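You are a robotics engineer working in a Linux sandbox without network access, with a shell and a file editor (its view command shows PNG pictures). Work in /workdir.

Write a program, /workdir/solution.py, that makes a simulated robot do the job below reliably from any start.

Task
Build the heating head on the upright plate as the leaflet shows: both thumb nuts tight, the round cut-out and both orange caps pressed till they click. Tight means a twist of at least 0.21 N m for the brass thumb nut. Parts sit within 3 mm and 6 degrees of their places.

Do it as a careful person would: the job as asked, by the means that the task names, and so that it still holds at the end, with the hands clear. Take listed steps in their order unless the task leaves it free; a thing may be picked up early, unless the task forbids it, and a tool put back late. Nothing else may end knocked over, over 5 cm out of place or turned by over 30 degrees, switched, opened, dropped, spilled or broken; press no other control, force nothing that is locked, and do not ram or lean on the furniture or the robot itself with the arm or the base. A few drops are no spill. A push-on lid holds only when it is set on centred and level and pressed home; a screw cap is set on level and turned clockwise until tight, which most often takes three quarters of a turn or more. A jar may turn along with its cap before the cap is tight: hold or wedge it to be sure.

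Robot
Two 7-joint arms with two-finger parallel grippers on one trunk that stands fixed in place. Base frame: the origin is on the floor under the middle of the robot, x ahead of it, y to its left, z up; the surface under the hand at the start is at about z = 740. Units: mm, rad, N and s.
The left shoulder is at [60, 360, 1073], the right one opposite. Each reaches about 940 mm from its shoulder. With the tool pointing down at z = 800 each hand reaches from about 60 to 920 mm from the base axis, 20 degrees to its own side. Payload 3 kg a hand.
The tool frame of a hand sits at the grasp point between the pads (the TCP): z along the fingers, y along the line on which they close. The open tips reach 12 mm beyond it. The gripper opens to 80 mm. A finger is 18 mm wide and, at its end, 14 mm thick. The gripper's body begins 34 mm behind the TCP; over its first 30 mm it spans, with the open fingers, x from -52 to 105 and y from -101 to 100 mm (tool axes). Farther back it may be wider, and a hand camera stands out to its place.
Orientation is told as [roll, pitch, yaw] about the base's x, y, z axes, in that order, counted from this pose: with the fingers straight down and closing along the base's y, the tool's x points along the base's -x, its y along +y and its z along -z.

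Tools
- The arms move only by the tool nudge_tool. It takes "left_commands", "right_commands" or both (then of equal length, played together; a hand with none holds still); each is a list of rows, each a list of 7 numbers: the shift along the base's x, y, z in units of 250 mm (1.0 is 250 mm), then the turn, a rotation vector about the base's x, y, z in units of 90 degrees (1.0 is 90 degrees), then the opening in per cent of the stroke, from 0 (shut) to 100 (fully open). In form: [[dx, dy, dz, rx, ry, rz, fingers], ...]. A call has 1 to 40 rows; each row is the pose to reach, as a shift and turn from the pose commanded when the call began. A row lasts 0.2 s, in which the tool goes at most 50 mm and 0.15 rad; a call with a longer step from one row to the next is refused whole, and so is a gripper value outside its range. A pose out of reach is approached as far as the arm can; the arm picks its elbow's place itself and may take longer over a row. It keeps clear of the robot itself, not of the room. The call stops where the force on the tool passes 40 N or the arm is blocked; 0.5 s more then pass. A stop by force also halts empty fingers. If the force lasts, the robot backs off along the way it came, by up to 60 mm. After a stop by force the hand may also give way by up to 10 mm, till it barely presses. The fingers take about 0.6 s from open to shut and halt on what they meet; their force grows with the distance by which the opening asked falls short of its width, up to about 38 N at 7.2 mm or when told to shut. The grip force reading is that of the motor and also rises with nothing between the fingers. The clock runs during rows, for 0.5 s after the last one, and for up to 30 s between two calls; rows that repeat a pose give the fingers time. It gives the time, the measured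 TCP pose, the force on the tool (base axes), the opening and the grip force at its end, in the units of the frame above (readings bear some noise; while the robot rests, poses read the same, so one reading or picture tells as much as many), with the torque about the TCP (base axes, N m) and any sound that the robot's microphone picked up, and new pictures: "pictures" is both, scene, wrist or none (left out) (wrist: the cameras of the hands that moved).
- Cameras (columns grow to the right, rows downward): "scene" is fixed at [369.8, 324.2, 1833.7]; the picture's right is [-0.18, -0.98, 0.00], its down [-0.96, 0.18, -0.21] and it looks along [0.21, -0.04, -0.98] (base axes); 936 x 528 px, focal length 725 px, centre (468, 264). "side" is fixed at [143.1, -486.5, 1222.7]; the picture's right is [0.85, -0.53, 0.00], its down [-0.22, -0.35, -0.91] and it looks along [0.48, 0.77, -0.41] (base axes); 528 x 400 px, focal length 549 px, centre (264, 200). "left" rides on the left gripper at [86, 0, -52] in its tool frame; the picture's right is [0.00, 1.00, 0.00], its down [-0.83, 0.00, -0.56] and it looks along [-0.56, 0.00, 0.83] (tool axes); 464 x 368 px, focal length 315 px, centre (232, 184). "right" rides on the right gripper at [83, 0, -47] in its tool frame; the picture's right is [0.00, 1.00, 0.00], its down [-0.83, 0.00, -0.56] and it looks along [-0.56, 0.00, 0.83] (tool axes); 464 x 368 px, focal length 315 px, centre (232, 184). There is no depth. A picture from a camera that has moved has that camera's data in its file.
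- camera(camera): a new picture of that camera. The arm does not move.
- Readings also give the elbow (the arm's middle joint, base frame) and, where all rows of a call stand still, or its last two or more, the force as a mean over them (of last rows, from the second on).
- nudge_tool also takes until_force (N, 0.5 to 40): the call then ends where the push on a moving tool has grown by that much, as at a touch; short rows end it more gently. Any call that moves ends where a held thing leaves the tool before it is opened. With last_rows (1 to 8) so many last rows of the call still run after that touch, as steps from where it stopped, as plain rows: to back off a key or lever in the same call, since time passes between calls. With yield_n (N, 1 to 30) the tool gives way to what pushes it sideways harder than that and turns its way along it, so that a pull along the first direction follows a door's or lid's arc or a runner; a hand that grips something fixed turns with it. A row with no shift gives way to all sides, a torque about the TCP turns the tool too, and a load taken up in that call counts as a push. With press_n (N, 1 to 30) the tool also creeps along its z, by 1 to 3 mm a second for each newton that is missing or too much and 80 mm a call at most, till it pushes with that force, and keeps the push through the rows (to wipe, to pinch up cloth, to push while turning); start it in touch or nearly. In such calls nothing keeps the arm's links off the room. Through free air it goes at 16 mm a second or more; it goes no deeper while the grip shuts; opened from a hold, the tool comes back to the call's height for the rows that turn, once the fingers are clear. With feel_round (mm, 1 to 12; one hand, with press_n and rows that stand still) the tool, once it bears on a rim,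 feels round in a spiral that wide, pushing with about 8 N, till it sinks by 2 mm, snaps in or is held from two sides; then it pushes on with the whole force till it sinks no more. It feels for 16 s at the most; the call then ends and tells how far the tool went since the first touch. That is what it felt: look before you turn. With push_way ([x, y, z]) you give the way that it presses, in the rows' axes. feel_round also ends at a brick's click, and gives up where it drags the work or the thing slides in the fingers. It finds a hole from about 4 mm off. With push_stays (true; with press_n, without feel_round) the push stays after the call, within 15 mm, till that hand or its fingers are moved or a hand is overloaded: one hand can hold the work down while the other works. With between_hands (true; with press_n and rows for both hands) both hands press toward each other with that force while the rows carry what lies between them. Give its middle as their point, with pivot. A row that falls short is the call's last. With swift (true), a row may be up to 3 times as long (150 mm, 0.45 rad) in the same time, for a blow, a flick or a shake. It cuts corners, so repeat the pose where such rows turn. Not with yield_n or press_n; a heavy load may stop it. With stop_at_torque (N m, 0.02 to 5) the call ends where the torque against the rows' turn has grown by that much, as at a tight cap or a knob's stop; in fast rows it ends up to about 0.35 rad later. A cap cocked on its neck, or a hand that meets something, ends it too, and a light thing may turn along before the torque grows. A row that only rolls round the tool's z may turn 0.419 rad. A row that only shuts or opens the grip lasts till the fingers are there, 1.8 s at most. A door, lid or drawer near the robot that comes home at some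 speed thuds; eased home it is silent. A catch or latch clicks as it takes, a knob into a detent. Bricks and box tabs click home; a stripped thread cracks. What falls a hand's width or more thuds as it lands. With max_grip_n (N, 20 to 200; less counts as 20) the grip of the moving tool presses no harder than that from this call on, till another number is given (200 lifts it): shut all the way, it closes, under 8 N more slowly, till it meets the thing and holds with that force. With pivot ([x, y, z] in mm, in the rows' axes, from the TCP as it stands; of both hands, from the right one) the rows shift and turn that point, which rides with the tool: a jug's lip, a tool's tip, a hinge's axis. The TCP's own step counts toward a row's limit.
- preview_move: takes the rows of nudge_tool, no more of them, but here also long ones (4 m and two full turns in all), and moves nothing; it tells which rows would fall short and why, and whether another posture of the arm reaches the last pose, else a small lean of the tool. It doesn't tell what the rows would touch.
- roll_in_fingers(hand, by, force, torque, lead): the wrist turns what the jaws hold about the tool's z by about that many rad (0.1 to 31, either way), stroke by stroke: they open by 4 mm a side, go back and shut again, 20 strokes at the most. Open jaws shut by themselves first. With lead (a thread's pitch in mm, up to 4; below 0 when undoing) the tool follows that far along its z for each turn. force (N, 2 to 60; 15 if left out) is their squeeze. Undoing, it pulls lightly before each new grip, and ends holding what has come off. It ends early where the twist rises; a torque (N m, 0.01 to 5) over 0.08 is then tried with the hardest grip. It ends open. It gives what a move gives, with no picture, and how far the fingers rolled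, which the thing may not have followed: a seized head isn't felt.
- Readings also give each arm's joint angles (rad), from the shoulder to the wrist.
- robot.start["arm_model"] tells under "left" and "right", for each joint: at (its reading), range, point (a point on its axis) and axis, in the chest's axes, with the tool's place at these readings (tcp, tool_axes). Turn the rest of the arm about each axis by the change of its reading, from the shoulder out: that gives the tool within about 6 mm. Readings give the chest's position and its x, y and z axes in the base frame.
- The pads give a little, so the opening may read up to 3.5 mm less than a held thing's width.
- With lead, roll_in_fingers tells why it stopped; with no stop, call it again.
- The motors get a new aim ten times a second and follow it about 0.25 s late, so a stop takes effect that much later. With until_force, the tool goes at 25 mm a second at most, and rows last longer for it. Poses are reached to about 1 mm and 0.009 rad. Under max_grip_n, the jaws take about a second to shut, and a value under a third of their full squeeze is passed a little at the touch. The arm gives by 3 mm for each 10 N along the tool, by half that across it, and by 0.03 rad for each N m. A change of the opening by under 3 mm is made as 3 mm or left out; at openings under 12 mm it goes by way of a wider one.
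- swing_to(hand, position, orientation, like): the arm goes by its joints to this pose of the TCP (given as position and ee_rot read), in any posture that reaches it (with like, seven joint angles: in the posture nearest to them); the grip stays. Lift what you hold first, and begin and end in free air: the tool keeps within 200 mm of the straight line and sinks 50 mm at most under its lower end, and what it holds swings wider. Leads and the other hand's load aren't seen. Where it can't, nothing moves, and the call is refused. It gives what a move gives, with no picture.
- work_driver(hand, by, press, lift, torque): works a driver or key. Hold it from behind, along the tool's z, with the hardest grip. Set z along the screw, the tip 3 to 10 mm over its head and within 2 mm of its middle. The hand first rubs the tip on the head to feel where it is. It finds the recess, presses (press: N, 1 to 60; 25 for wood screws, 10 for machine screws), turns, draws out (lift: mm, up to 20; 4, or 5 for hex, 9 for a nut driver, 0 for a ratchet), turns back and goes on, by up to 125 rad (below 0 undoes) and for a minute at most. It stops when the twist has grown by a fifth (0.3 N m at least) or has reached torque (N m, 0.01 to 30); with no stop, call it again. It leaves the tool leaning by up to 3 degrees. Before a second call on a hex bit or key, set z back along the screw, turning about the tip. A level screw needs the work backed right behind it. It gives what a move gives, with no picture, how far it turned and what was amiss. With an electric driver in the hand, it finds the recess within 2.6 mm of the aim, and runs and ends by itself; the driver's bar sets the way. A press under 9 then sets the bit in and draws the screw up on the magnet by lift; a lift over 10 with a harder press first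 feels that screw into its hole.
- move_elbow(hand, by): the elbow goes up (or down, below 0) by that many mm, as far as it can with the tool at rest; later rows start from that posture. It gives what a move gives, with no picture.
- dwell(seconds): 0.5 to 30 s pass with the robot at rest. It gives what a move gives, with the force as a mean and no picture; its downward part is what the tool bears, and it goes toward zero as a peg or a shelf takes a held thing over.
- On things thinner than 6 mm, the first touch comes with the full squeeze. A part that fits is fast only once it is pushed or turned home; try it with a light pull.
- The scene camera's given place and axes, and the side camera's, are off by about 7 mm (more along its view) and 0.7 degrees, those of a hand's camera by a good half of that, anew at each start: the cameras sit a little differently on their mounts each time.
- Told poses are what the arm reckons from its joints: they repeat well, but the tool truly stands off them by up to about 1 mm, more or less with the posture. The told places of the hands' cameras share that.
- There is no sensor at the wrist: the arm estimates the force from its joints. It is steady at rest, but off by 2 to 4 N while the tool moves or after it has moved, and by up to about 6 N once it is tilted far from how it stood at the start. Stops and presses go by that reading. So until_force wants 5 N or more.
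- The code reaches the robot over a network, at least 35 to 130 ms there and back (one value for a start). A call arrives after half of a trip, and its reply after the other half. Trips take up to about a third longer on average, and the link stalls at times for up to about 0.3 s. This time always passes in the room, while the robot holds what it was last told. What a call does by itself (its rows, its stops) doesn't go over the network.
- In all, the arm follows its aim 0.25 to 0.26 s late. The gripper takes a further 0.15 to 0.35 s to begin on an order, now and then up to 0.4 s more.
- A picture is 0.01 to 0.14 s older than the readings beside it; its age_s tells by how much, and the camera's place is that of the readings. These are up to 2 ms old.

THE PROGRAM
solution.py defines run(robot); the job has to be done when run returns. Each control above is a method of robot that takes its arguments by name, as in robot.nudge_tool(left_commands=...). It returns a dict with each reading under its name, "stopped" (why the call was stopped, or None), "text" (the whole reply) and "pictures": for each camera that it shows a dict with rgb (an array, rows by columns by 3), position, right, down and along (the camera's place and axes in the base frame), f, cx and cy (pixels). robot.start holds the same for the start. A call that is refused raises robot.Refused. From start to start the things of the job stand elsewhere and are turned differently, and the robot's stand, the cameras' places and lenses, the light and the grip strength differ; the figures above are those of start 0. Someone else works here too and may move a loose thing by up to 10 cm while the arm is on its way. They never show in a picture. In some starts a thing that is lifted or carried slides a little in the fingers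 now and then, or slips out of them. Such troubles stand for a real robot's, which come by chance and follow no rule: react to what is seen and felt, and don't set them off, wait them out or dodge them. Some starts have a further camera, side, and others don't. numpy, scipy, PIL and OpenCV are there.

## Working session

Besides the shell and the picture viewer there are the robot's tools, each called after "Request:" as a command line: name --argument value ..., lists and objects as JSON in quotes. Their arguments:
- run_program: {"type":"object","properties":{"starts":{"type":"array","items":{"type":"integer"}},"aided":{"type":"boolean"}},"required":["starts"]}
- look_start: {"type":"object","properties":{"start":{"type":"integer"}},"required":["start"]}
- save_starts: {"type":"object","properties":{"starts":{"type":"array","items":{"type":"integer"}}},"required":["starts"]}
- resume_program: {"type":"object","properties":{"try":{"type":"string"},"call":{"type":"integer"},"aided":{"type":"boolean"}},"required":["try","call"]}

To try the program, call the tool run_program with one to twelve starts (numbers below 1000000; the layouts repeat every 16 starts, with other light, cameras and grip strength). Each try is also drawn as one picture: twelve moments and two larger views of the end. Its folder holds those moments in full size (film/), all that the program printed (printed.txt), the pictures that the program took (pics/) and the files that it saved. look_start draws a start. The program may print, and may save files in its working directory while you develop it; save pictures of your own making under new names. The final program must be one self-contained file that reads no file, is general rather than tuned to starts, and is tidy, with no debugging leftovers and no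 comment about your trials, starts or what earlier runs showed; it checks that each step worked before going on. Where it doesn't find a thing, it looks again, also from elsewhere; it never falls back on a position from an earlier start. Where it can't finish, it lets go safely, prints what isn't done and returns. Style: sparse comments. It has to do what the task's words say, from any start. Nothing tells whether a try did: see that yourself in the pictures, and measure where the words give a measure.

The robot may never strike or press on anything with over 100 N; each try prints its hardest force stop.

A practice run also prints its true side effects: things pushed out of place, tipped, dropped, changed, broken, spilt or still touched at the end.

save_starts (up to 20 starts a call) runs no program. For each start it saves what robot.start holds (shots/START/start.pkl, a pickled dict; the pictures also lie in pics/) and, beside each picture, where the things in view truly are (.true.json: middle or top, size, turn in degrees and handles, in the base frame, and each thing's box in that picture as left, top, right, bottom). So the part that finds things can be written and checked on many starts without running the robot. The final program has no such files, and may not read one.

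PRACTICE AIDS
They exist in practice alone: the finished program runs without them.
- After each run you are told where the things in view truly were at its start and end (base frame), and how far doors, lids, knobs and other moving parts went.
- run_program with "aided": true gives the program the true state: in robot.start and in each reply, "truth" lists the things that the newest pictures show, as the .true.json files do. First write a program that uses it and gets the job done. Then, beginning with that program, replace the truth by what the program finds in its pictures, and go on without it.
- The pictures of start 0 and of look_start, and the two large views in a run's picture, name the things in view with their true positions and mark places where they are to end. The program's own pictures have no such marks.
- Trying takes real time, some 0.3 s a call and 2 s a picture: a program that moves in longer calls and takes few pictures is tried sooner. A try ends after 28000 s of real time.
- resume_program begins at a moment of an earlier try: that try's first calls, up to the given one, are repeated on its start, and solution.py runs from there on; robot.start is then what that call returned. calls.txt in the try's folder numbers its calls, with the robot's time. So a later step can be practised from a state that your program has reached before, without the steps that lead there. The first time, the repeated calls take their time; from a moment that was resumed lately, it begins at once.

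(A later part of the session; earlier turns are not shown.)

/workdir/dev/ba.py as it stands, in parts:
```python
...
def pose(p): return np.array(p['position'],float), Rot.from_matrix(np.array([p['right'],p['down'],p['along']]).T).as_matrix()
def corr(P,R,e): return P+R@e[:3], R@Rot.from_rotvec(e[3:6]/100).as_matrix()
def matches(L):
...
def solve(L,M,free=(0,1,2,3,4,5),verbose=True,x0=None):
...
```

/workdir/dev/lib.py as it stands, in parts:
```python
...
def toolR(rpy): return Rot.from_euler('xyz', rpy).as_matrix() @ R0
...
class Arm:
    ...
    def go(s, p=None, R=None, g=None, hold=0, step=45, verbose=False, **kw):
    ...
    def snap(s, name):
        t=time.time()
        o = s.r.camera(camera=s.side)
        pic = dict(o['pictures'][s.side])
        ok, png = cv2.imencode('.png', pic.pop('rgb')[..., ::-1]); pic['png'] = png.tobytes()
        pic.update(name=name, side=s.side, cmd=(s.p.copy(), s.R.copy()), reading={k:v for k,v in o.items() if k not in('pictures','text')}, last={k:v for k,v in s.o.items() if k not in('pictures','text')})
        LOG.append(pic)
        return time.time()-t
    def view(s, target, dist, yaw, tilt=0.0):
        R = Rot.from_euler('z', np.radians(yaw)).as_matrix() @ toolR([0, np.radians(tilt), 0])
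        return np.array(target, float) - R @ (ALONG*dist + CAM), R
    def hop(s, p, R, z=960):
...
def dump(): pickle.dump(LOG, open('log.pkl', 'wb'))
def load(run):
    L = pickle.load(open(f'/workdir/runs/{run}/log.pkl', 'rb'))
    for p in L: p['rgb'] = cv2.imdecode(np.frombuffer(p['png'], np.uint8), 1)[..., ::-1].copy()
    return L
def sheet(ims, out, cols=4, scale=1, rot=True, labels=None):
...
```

```bash
cd /workdir; cat > dev/t1.py <<'EOF'
from ba import *
RC=np.array([[0,1,0],[-.827,0,-.562],[-.562,0,.827]]).T
def fitmount(L):
    A=[];b=[]
    for p in L:
        P,R=pose(p); Rt=R@RC.T; A.append(np.c_[Rt,np.eye(3)]); b.append(P-p['last']['left_position'])
    A=np.vstack(A);b=np.hstack(b); x=np.linalg.lstsq(A,b,rcond=None)[0]; r=(b-A@x).reshape(-1,3)
    print(np.round(x,2),'res',r.std(0).round(2)); return x,r
L=load('005_start0')[6:]
x,r=fitmount(L)
for s in (1,3,6,8,9,10): fitmount(load(f'006_start{s}'))
e=np.array([Rot.from_matrix(pose(p)[1]@RC.T@toolR(p['last']['left_ee_rot']).T).as_rotvec() for p in L]); print(e.mean(0),e.std(0))
M=matches(L); solve(L,M)
for p in L:
    P,R=pose(p); p['position']=np.array(p['last']['left_position'])+R@RC.T@x[:3]
solve(L,M)
EOF
cd dev; python3 t1.py
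```

```text
[ 8.636e+01 -2.000e-02 -5.197e+01  3.200e-01 -7.000e-02 -1.480e+00] res [0.19 0.19 0.19]
[ 8.884e+01 -3.000e-02 -4.944e+01  1.600e-01  3.600e-01 -1.090e+00] res [0.22 0.23 0.4 ]
[ 86.37   0.09 -52.26   0.49  -0.18  -1.93] res [0.29 0.3  0.19]
[ 86.42   0.21 -52.96   0.1   -0.55  -2.45] res [0.15 0.21 0.38]
[ 8.646e+01  2.000e-02 -5.237e+01 -2.200e-01 -3.200e-01 -1.830e+00] res [0.18 0.17 0.2 ]
[ 86.5    0.18 -53.87  -0.48   0.16  -3.57] res [0.36 0.43 0.26]
[ 8.606e+01 -8.000e-02 -5.060e+01  4.400e-01  3.500e-01 -5.600e-01] res [0.21 0.27 0.25]
[ 0.00012344  0.00023719 -0.00038511] [0.00070047 0.00066083 0.0006352 ]
2058 3757 [-1.386 -2.005 -2.91   0.152 -0.857 -0.352] med 0.189 sd [0.081 0.126 0.149 0.041 0.028 0.032]
2058 3757 [-1.469 -1.963 -3.045  0.172 -0.825 -0.41 ] med 0.183 sd [0.078 0.128 0.148 0.042 0.027 0.032]
```

```bash
cd /workdir; cat > solution.py <<'EOF'
import sys; sys.path.insert(0,'/workdir/dev')
from lib import *
def run(robot):
    L = Arm(robot, 'left'); Rr = Arm(robot,'right')
    Rr.go([450,-200,1100])
    T=np.array([500,130,980.])
    L.go(T, toolR([0,0,0]))
    for dist,tz,yaws in ((330,60,(0,45,90,-45,-90,-135,-180)),(185,0,(-180,-90,0,90))):
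        p,R=Rr.view(T+[0,0,tz],dist,70,-56)
        if dist<300: p,R=Rr.view(T+[0,0,tz],dist+30,70,-56); L.go(g=30,hold=2)
        Rr.go(p,R,hold=1,verbose=True)
        for y in yaws:
            L.go(T,toolR([0,0,np.radians(y-20)]),hold=1,verbose=True); Rr.o=L.o; Rr.snap(f'hand{y}')
    L.go(T,toolR([0,0,0]))
    Rr.go(Rr.p+[0,-100,0])
    # close-ups of the remaining parts
    L.go(g=100)
    for name,P,views in (('cap',[714,417,746],((-90,0,150),(-180,10,150),(-135,20,150))),
                         ('shield',[722,548,748],((-90,0,180),(-180,20,200))),
                         ('spacer',[758,261,750],((0,-10,105),(90,0,105))),
                         ('bush',[574,463,780],((0,0,120),(0,-20,120))),
                         ('el',[632,525,830],((0,-10,160),(-90,0,190),(-180,0,180))),
                         ):
        for yaw,tilt,d in views:
            p,R=L.view(P,d,yaw,tilt)
            if name in('cap','shield'): p[2]=max(p[2],890)
            if name=='spacer': p[2]=max(p[2],885)
            L.hop(p,R,z=930); L.snap(f'{name}{yaw}_{tilt}_{d}')
    dump()
EOF
```

```text
(no output)
```

Request:
run_program --starts '[0]'

```text
start 0: the program ran to its end; ended at 108 s after 77 calls; force stops 0; side effects: none; picture: runs/007_start0/film.png
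truly, at the start (base frame, mm): hairpin heating element middle [632.0, 525.0, 804.0], turned -90.0 degrees; brass heat sensor middle [522.0, 412.0, 763.0], turned 21.0 degrees; red thermal link middle [477.0, 520.0, 758.0], turned 118.0 degrees; blue ceramic bead middle [684.0, 158.0, 746.0], turned -140.0 degrees; steel spacer middle [758.0, 261.0, 749.0], turned -62.0 degrees; white ceramic bush middle [574.0, 503.0, 775.0], turned -90.0 degrees; blue ceramic bead middle [655.0, -139.0, 746.0], turned -8.0 degrees; steel spacer middle [642.0, 156.0, 757.0], turned 92.0 degrees; white ceramic bush middle [574.0, 463.0, 775.0], turned -90.0 degrees; steel heat shield middle [722.0, 548.0, 746.0], turned -91.0 degrees; brown insulating pad middle [571.0, 252.0, 745.0], turned 95.0 degrees; black flange middle [744.0, 29.0, 746.0], turned 40.0 degrees; yellow earth tag middle [605.0, 83.0, 753.0], turned -102.0 degrees; steel washer middle [632.0, 38.0, 749.0], turned -94.0 degrees; brass thumb nut middle [507.0, -10.0, 747.0], turned -165.0 degrees; orange terminal cap middle [714.0, 417.0, 746.0], turned -75.0 degrees
truly, at the end (base frame, mm): hairpin heating element middle [632.0, 525.0, 804.0], turned -90.0 degrees; brass heat sensor middle [522.0, 412.0, 763.0], turned 21.0 degrees; red thermal link middle [477.0, 520.0, 758.0], turned 118.0 degrees; blue ceramic bead middle [684.0, 158.0, 746.0], turned -140.0 degrees; steel spacer middle [758.0, 261.0, 749.0], turned -62.0 degrees; white ceramic bush middle [574.0, 503.0, 775.0], turned -90.0 degrees; blue ceramic bead middle [655.0, -139.0, 746.0], turned -8.0 degrees; steel spacer middle [642.0, 156.0, 757.0], turned 92.0 degrees; white ceramic bush middle [574.0, 463.0, 775.0], turned -90.0 degrees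; steel heat shield middle [722.0, 548.0, 746.0], turned -91.0 degrees; brown insulating pad middle [571.0, 252.0, 745.0], turned 95.0 degrees; black flange middle [744.0, 29.0, 746.0], turned 40.0 degrees; yellow earth tag middle [605.0, 83.0, 753.0], turned -102.0 degrees; steel washer middle [632.0, 38.0, 749.0], turned -94.0 degrees; brass thumb nut middle [507.0, -10.0, 747.0], turned -165.0 degrees; orange terminal cap middle [714.0, 417.0, 746.0], turned -75.0 degrees
[ 418.2  -94.9 1082. ] [418.0, -94.9, 1081.6] [0.0, -0.981, 1.223] [-0.2, -2.0, 1.8] 80.0 None 7.7 12 1.79
[500. 130. 980.] [500.0, 130.0, 979.5] [0.0, 0.0, -0.347] [-0.1, -1.4, -0.5] 80.0 None 9.9 4 1.92
[500. 130. 980.] [500.1, 129.9, 979.6] [0.0, -0.002, 0.44] [-0.1, -1.1, -0.4] 80.0 None 12.1 7 1.26
[500. 130. 980.] [499.8, 130.7, 979.7] [-0.002, 0.005, 1.226] [-0.5, 0.0, 0.0] 80.0 None 14.3 7 1.31
[500. 130. 980.] [500.3, 129.9, 980.2] [-0.004, 0.002, -1.134] [0.4, -1.5, 0.0] 80.0 None 18.8 18 2.6
[500. 130. 980.] [500.1, 129.6, 979.9] [-0.005, 0.002, -1.916] [0.0, -0.1, -0.8] 80.0 None 21.0 7 1.5
[500. 130. 980.] [500.5, 129.8, 980.0] [-0.002, -0.001, -2.709] [-0.1, -0.2, 0.3] 80.0 None 23.2 7 1.68
[500. 130. 980.] [500.4, 129.5, 979.8] [0.0, 0.0, 2.789] [-0.9, -0.7, -0.7] 80.0 None 25.4 7 1.39
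[ 457.5   13.2 1022.4] [457.5, 13.6, 1022.6] [0.002, -0.979, 1.22] [-1.7, -1.0, 1.4] 80.0 None 29.5 4 1.78
[500. 130. 980.] [500.1, 130.1, 980.2] [0.0, 0.0, 2.789] [-1.5, -1.0, -0.8] 24.2 None 30.6 2 0.65
[500. 130. 980.] [499.9, 129.8, 980.2] [-0.003, -0.002, -1.922] [0.4, -0.6, 0.8] 24.2 None 34.0 13 2.3
[500. 130. 980.] [500.1, 130.2, 980.4] [-0.002, -0.003, -0.351] [-1.5, 0.0, -1.0] 24.2 None 37.4 13 2.07
[500. 130. 980.] [500.0, 130.3, 980.2] [0.002, 0.002, 1.225] [-0.1, -0.3, 0.5] 24.2 None 40.9 13 2.48
```

```bash
cd /workdir; python3 - <<'EOF'
import sys; sys.path.insert(0,'dev')
from lib import *
L=load('007_start0')
sheet([p['rgb'] for p in L[:11]],'v/a.png',labels=[p['name'] for p in L])
sheet([p['rgb'] for p in L[11:]],'v/b.png',labels=[p['name'] for p in L[11:]])
L=load('005_start0')
sheet([p['rgb'][250:,x:x+232] for p,x in ((L[0],232),(L[2],232),(L[3],116),(L[6],116))],'v/c.png',cols=2,scale=4)
EOF
```

```text
(no output)
```

View /workdir/v/a.png

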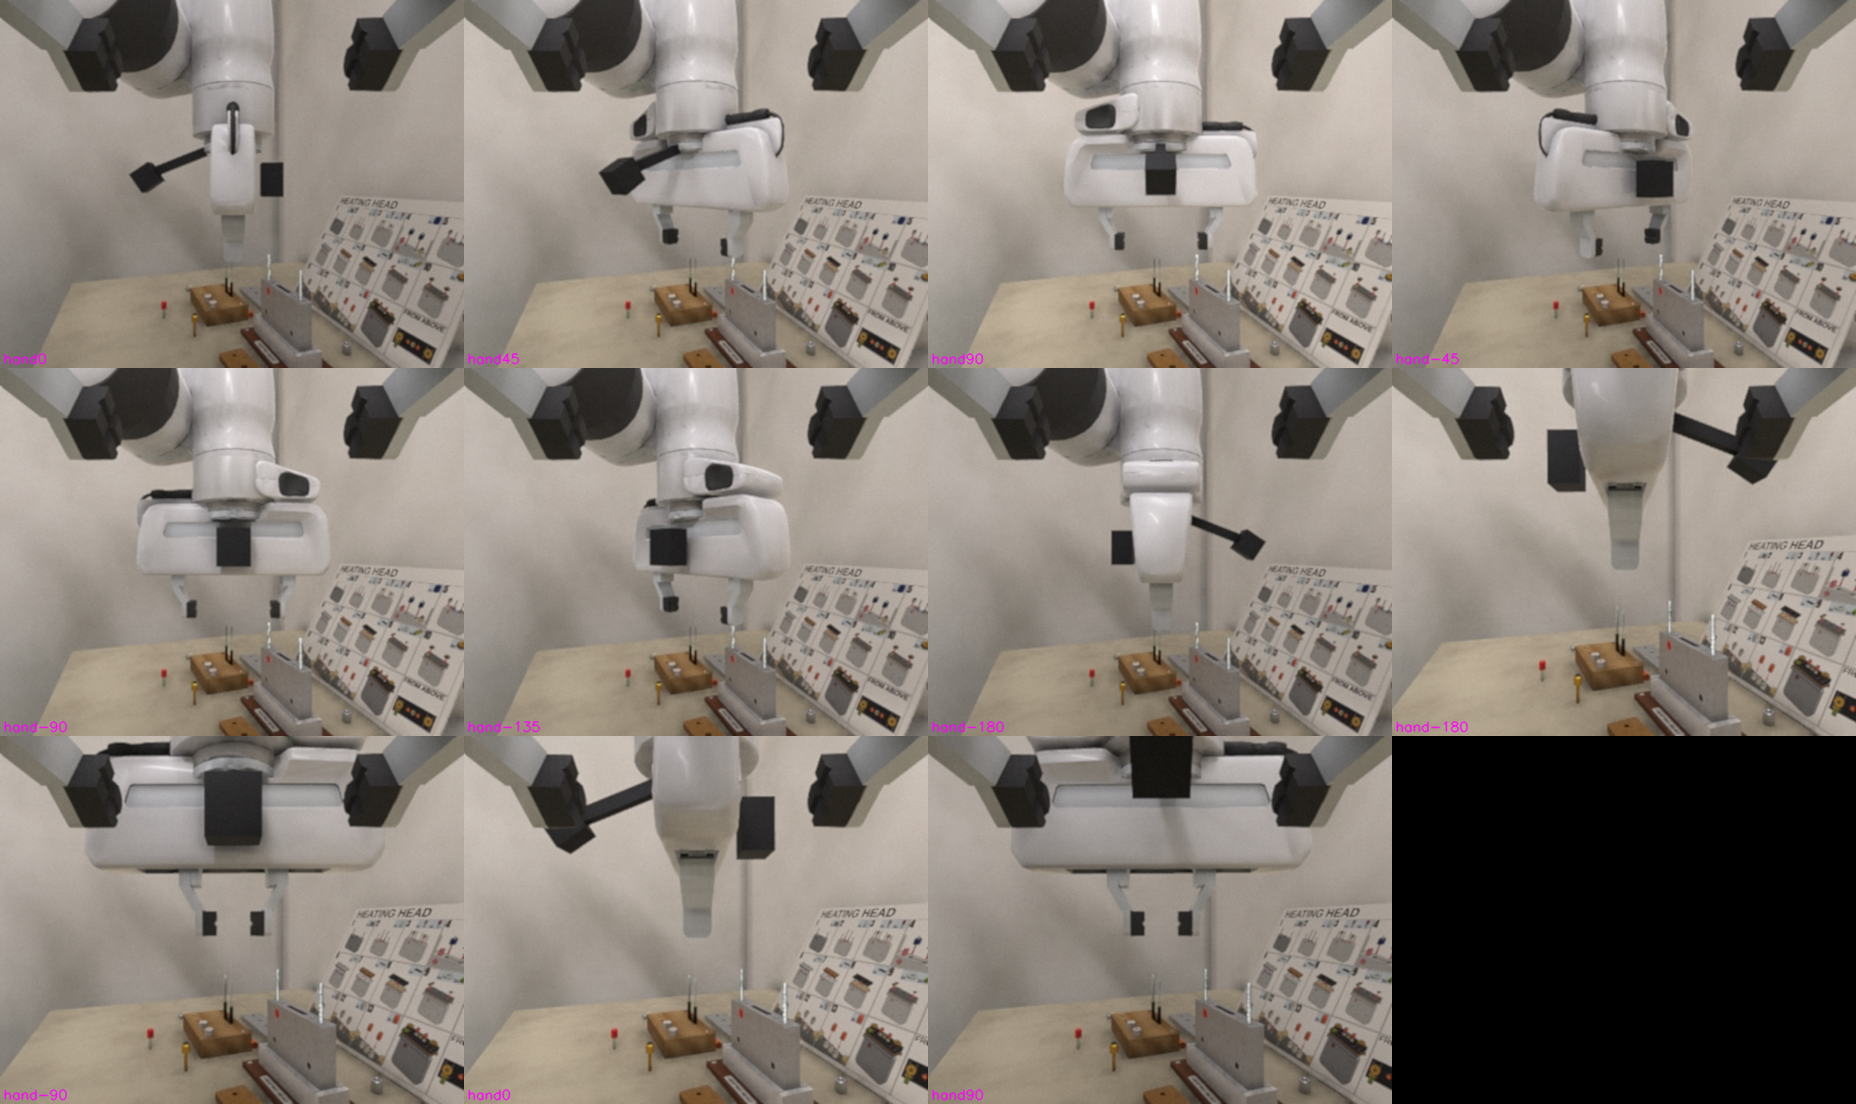

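View /workdir/v/c.png

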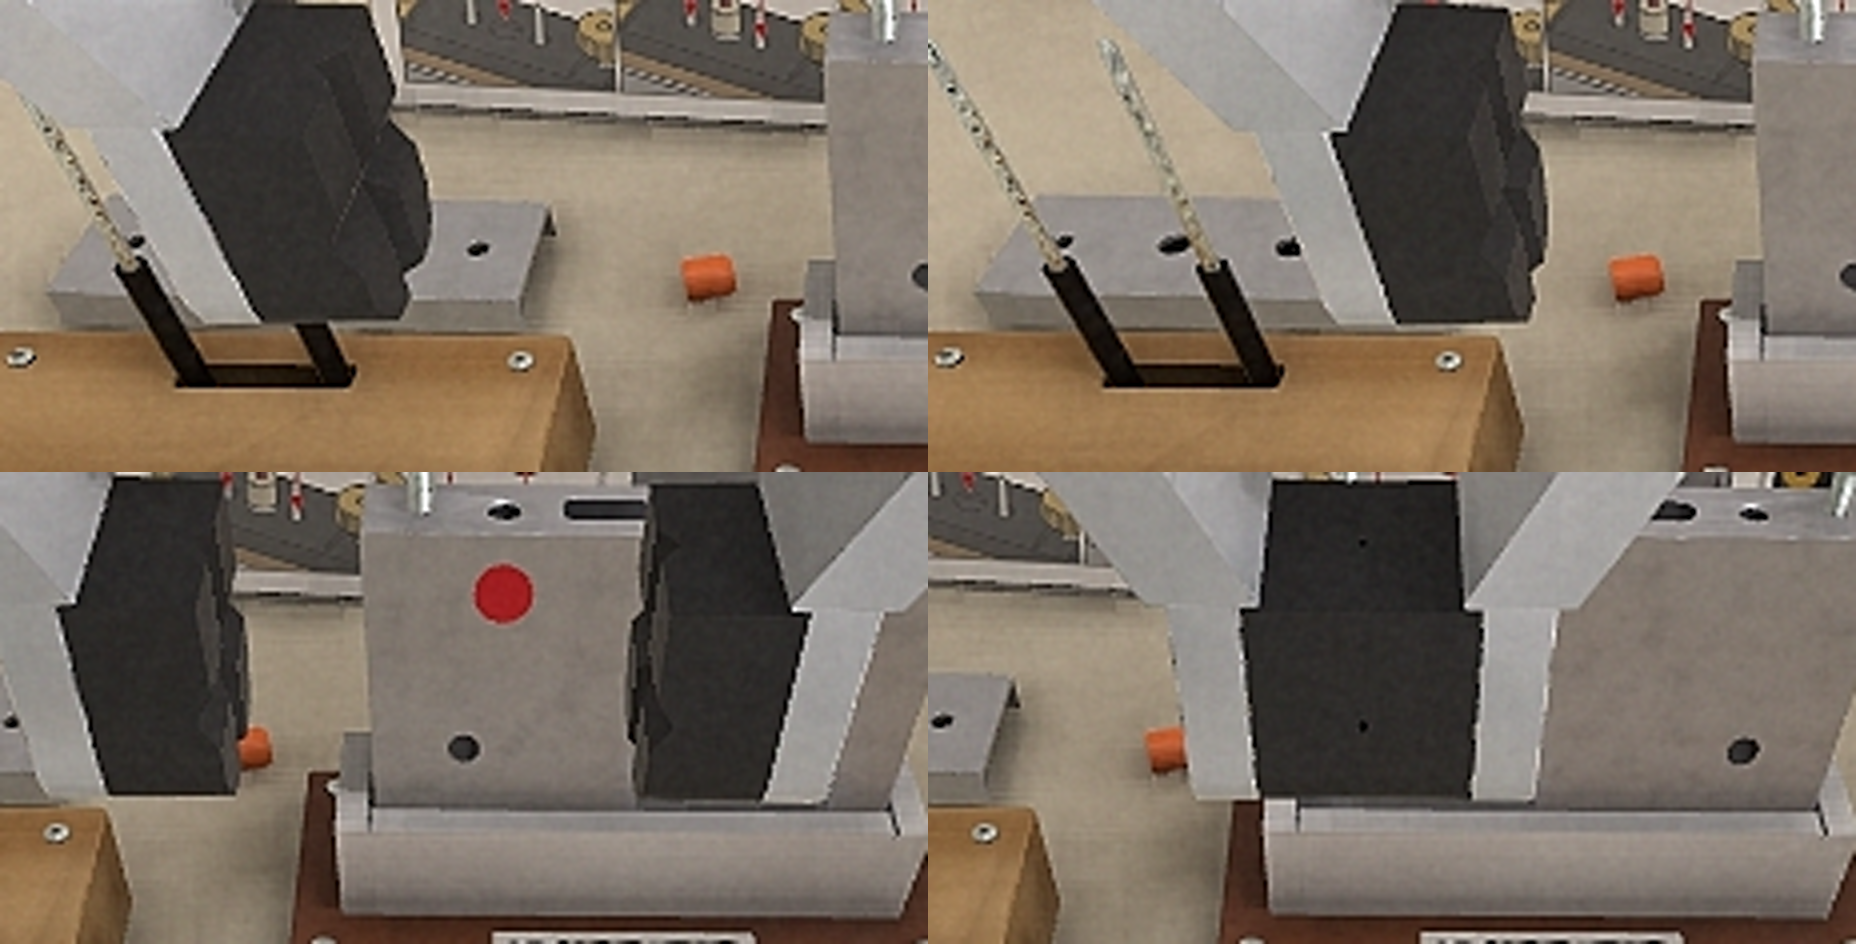

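View /workdir/v/b.png

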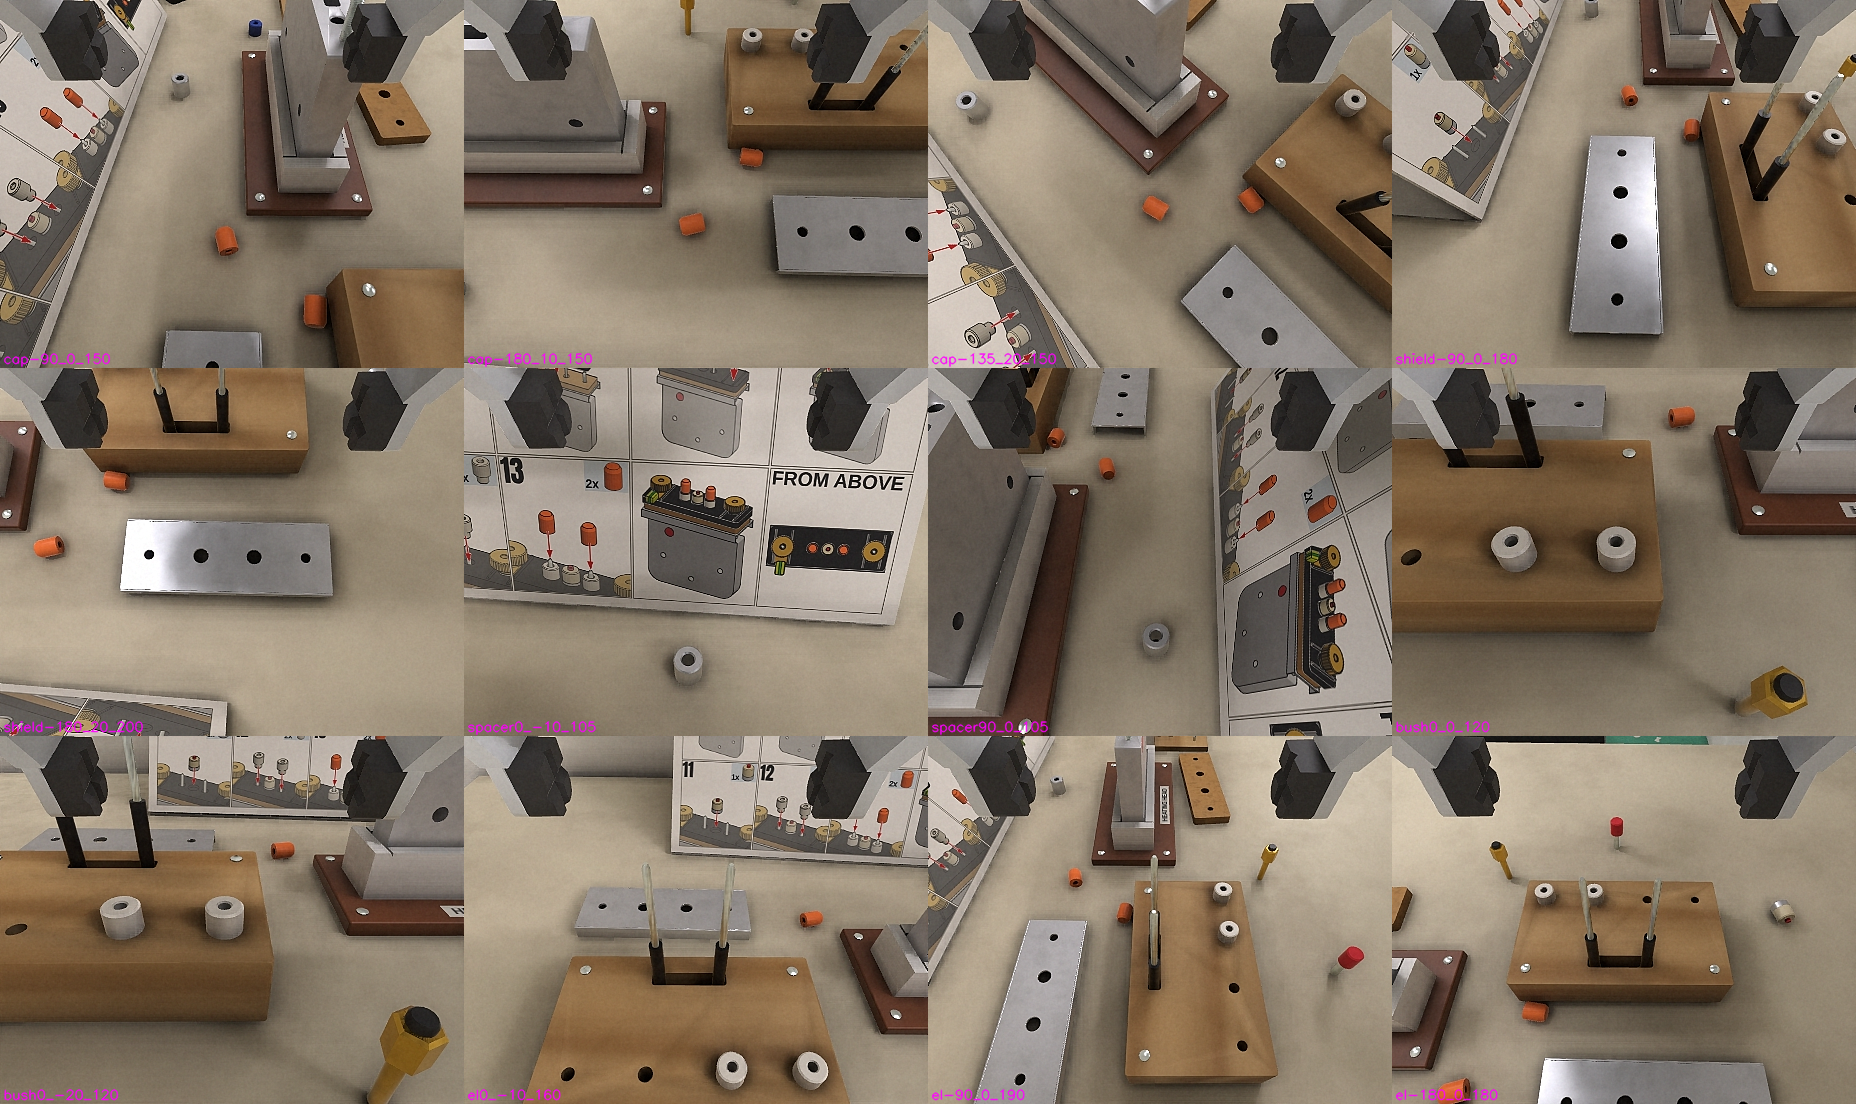

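```bash
cd /workdir/dev; cat > geo.py <<'EOF'
from ba import *
E0=np.array([-0.9,-2.5,-2.6,0.03,-0.97,-0.5])
def prep(L,e=E0,off=(-0.3,0.07,1.5)):
    for p in L:
        P,R=corr(*pose(p),e); p['P']=P+off; p['R']=R
    return {p['name']:p for p in L}
def ray(p,u,v): 
    d=p['R']@np.array([(u-231.5)/p['f'],(v-183.5)/p['f'],1]); return d/np.linalg.norm(d)
def proj(p,X):
    q=(np.asarray(X)-p['P'])@p['R']; return q[...,:2]/q[...,2:]*p['f']+[231.5,183.5]
def tile(u,v): return 463-u%464,367-v%368
def tri(V,*obs):
    A=np.zeros((3,3));b=np.zeros(3)
    for n,u,v in obs:
        p=V[n]; d=ray(p,*tile(u,v)); M=np.eye(3)-np.outer(d,d); A+=M;b+=M@p['P']
    return np.round(np.linalg.solve(A,b),1)
def onz(V,n,u,v,z):
    p=V[n]; d=ray(p,*tile(u,v)); return np.round(p['P']+d*(z-p['P'][2])/d[2],1)
def onx(V,n,u,v,x):
    p=V[n]; d=ray(p,*tile(u,v)); return np.round(p['P']+d*(x-p['P'][0])/d[0],1)
V=prep(load('005_start0')+load('007_start0')[11:])
if __name__=='__main__':
    a,b,c='plate0_0_170','plate-180_0_190','plate0_-20_200'
    hl=tri(V,(a,617,138),(b,1695,943)); print('holes',hl,tri(V,(a,747,139),(b,1562,943))); z=hl[2]
    print('slot',onz(V,a,640,138,z),onz(V,a,723,138,z),onz(V,a,680,133,z),onz(V,a,680,144,z))
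    print('top',onz(V,a,558,152,z),onz(V,a,808,155,z),onz(V,b,1504,927,z),onz(V,b,1501,961,z))
    print('tips',tri(V,(a,803,67),(b,1501,886)),tri(V,('plate0_0_200',114,87),(b,1762,886)))
    print('base',onz(V,a,561,266,750),onz(V,a,807,267,750),onz(V,b,1500,1063,750),onz(V,b,1752,1063,750), tri(V,(a,807,267),('plate90_0_210',664,714)))
    print('rivets',tri(V,(a,574,257),(c,1504,286)),tri(V,(a,795,258),(c,1716,287)),tri(V,(b,1514,1051),('plate90_0_210',768,701)))
    print('holder',tri(V,(a,574,228),(c,1509,247)),tri(V,(a,794,229),(c,1719,247)),tri(V,(a,582,246),(c,1514,272)),tri(V,(b,1503,1016),('plate90_0_210',755,680)))
    print('dot',tri(V,(a,619,168),(c,1557,176)),'side holes',tri(V,(a,617,204),(c,1551,221)),tri(V,(a,749,205),(c,1673,222)))
    print('label',onz(V,a,637,254,750),onz(V,a,731,268,750))
    r,r2='rack0_0_190','rack0_-25_190'
    q=tri(V,(r,485,983),(r2,934,971)); print('rack',q,tri(V,(r,773,984),(r2,1240,972)),onz(V,r,537,870,q[2]),onz(V,r,755,870,q[2]))
    print('rack holes',[onz(V,r,*u,q[2]) for u in((527,955),(596,955),(610,891),(677,891),(612,882),(549,880),(740,881))])
    print('el',tri(V,(r,607,845),(r2,1078,868)),tri(V,(r,669,845),(r2,1134,868)),tri(V,(r,584,752),(r2,1071,780)),tri(V,(r,664,752),(r2,1132,780)))
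    d,d2,d3='board0_30_130','board0_0_140','board90_0_150'
    print('board',[onz(V,d,*u,748) for u in((499,322),(897,324),(888,102),(700,131))])
    for o in (((d,537,278),(d2,59,264)),((d,645,279),(d2,178,265)),((d,863,279),(d2,412,264)),((d,572,142),(d2,123,140)),((d,827,143),(d2,347,141)),((d,562,179),(d2,109,172)),((d,587,196),(d2,131,186)),((d,728,214),(d2,264,208)),((d,733,310),(d2,277,294))): print(tri(V,*o))
    print(onz(V,d,755,279,756))
    s='spacer0_-10_105'
    print('leaflet', tri(V,(s,894,624),('plate0_0_200',373,120)), tri(V,('shield-90_0_180',1482,220),('plate0_0_200',21,102)))
EOF
python3 geo.py
```

```text
holes [655.1 337.6 852.6] [655.2 263.5 852.5]
slot [655.3 324.8 852.6] [655.8 277.2 852.6] [659.4 302.  852.6] [651.  301.8 852.6]
top [644.6 369.  852.6] [643.6 230.6 852.6] [644.8 229.7 852.6] [666.3 232.5 852.6]
tips [655.  245.2 900.6] [654.5 356.5 900.3]
base [616.1 395.6 750. ] [615.9 205.4 750. ] [698.8 206.8 750. ] [699.4 394.5 750. ] [612.6 206.8 756.4]
rivets [627.8 390.9 738.3] [626.6 212.  740.6] [691.3 215.6 751.9]
holder [634.7 380.5 778. ] [633.2 219.1 781.1] [632.  381.4 751.3] [676.6 220.1 796.2]
dot [643.8 337.6 839.3] side holes [644.1 347.1 797. ] [643.7 254.1 797.2]
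label [626.  338.1 750. ] [615.  264.5 750. ]
rack [555.2 604.6 772.6] [554.5 447.1 772.8] [650.2 607.1 772.6] [651.3 444.2 772.6]
rack holes [array([573.7, 588.1, 772.6]), array([573.8, 547.8, 772.6]), array([628. , 549. , 772.6]), array([628.2, 502.1, 772.6]), array([637.3, 549.2, 772.6]), array([639.2, 594.9, 772.6]), array([638.9, 456.8, 772.6])]
el [634.8 545.7 806.3] [634.7 506.3 806.5] [631.8 544.4 863. ] [632.1 505.8 863.3]
board [array([555.1, 158.7, 748. ]), array([554.1,  -7.5, 748. ]), array([649.5,  -7.5, 748. ]), array([635.9,  75.6, 748. ])]
[574.  141.7 752.9]
[573.7  97.9 752.8]
[574.    9.6 753.3]
[628.  126.  761.3]
[628.3  25.7 761.1]
[614.  131.1 756.4]
[607.2 120.9 755.7]
[600.   63.7 749.7]
[562.3  62.4 755.7]
[574.5  53.8 756. ]
leaflet [791.8 122.8 740.7] [817.4 550.  745.5]
```

```bash
cd /workdir/dev; cat > t2.py <<'EOF'
from geo import *
def crop(n,X,half,size=300):
    p=V[n]; X=np.array(X,float); d=X-p['P']; dist=np.linalg.norm(d); a=d/dist
    r=np.cross(a,[0,0,1.]); r/=np.linalg.norm(r); dn=np.cross(a,r)
    g=(np.arange(size)-size/2+.5)/size*2*half
    Q=X+g[None,:,None]*r+g[:,None,None]*dn
    uv=proj(p,Q).astype('f'); im=cv2.remap(p['rgb'],uv[...,0],uv[...,1],cv2.INTER_CUBIC)
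    if 'flange' in n: im=(255*(im/255.)**.5).astype('u1')
    cv2.putText(im,f'{n} {size/2/half:.1f}px/mm el{np.degrees(np.arcsin(-a[2])):.0f}',(2,12),0,.38,(255,0,255),1,cv2.LINE_AA)
    return im
C=[('nut0_-25_130',[507,-10,747.5],18.75),('nut0_30_105',[507,-10,747.5],18.75),('bead0_0_105',[655,-139,746.5],12.5),('link0_-25_150',[477,520,758.5],25),('sensor0_-25_150',[522,412,763],25),('bush0_0_120',[522,412,776],15),
('cutout-90_0_110',[555,660,748],18.75),('cutout0_0_110',[555,660,748],18.75),('bush0_-20_120',[574,463,779],12.5),('spacer0_-10_105',[758,261,749],15),('cap-90_0_150',[714,417,746.5],15),('shield-90_0_180',[714,417,746.5],15),
('board0_30_130',[585,62,752],30),('board90_0_150',[585,62,752],30),('board0_0_140',[630,32,752],18.75),('board0_0_140',[620,126,754],18.75),('rack0_-25_190',[632,545,850],18.75),('plate0_-20_200',[655,244,880],30),
('flange0_0_140',[744,29,750],30),('flange0_0_140',[701,-7,750],37.5),('spacer90_0_105',[722,480,748],37.5),('shield-180_20_200',[722,490,748],37.5),('plate0_25_180',[655,325,852],30),('cutout-180_0_110',[555,660,748],18.75)]
sheet([crop(*c) for c in C],'../v/a.png',cols=6,rot=False)
EOF
python3 t2.py
```

```text
(no output)
```

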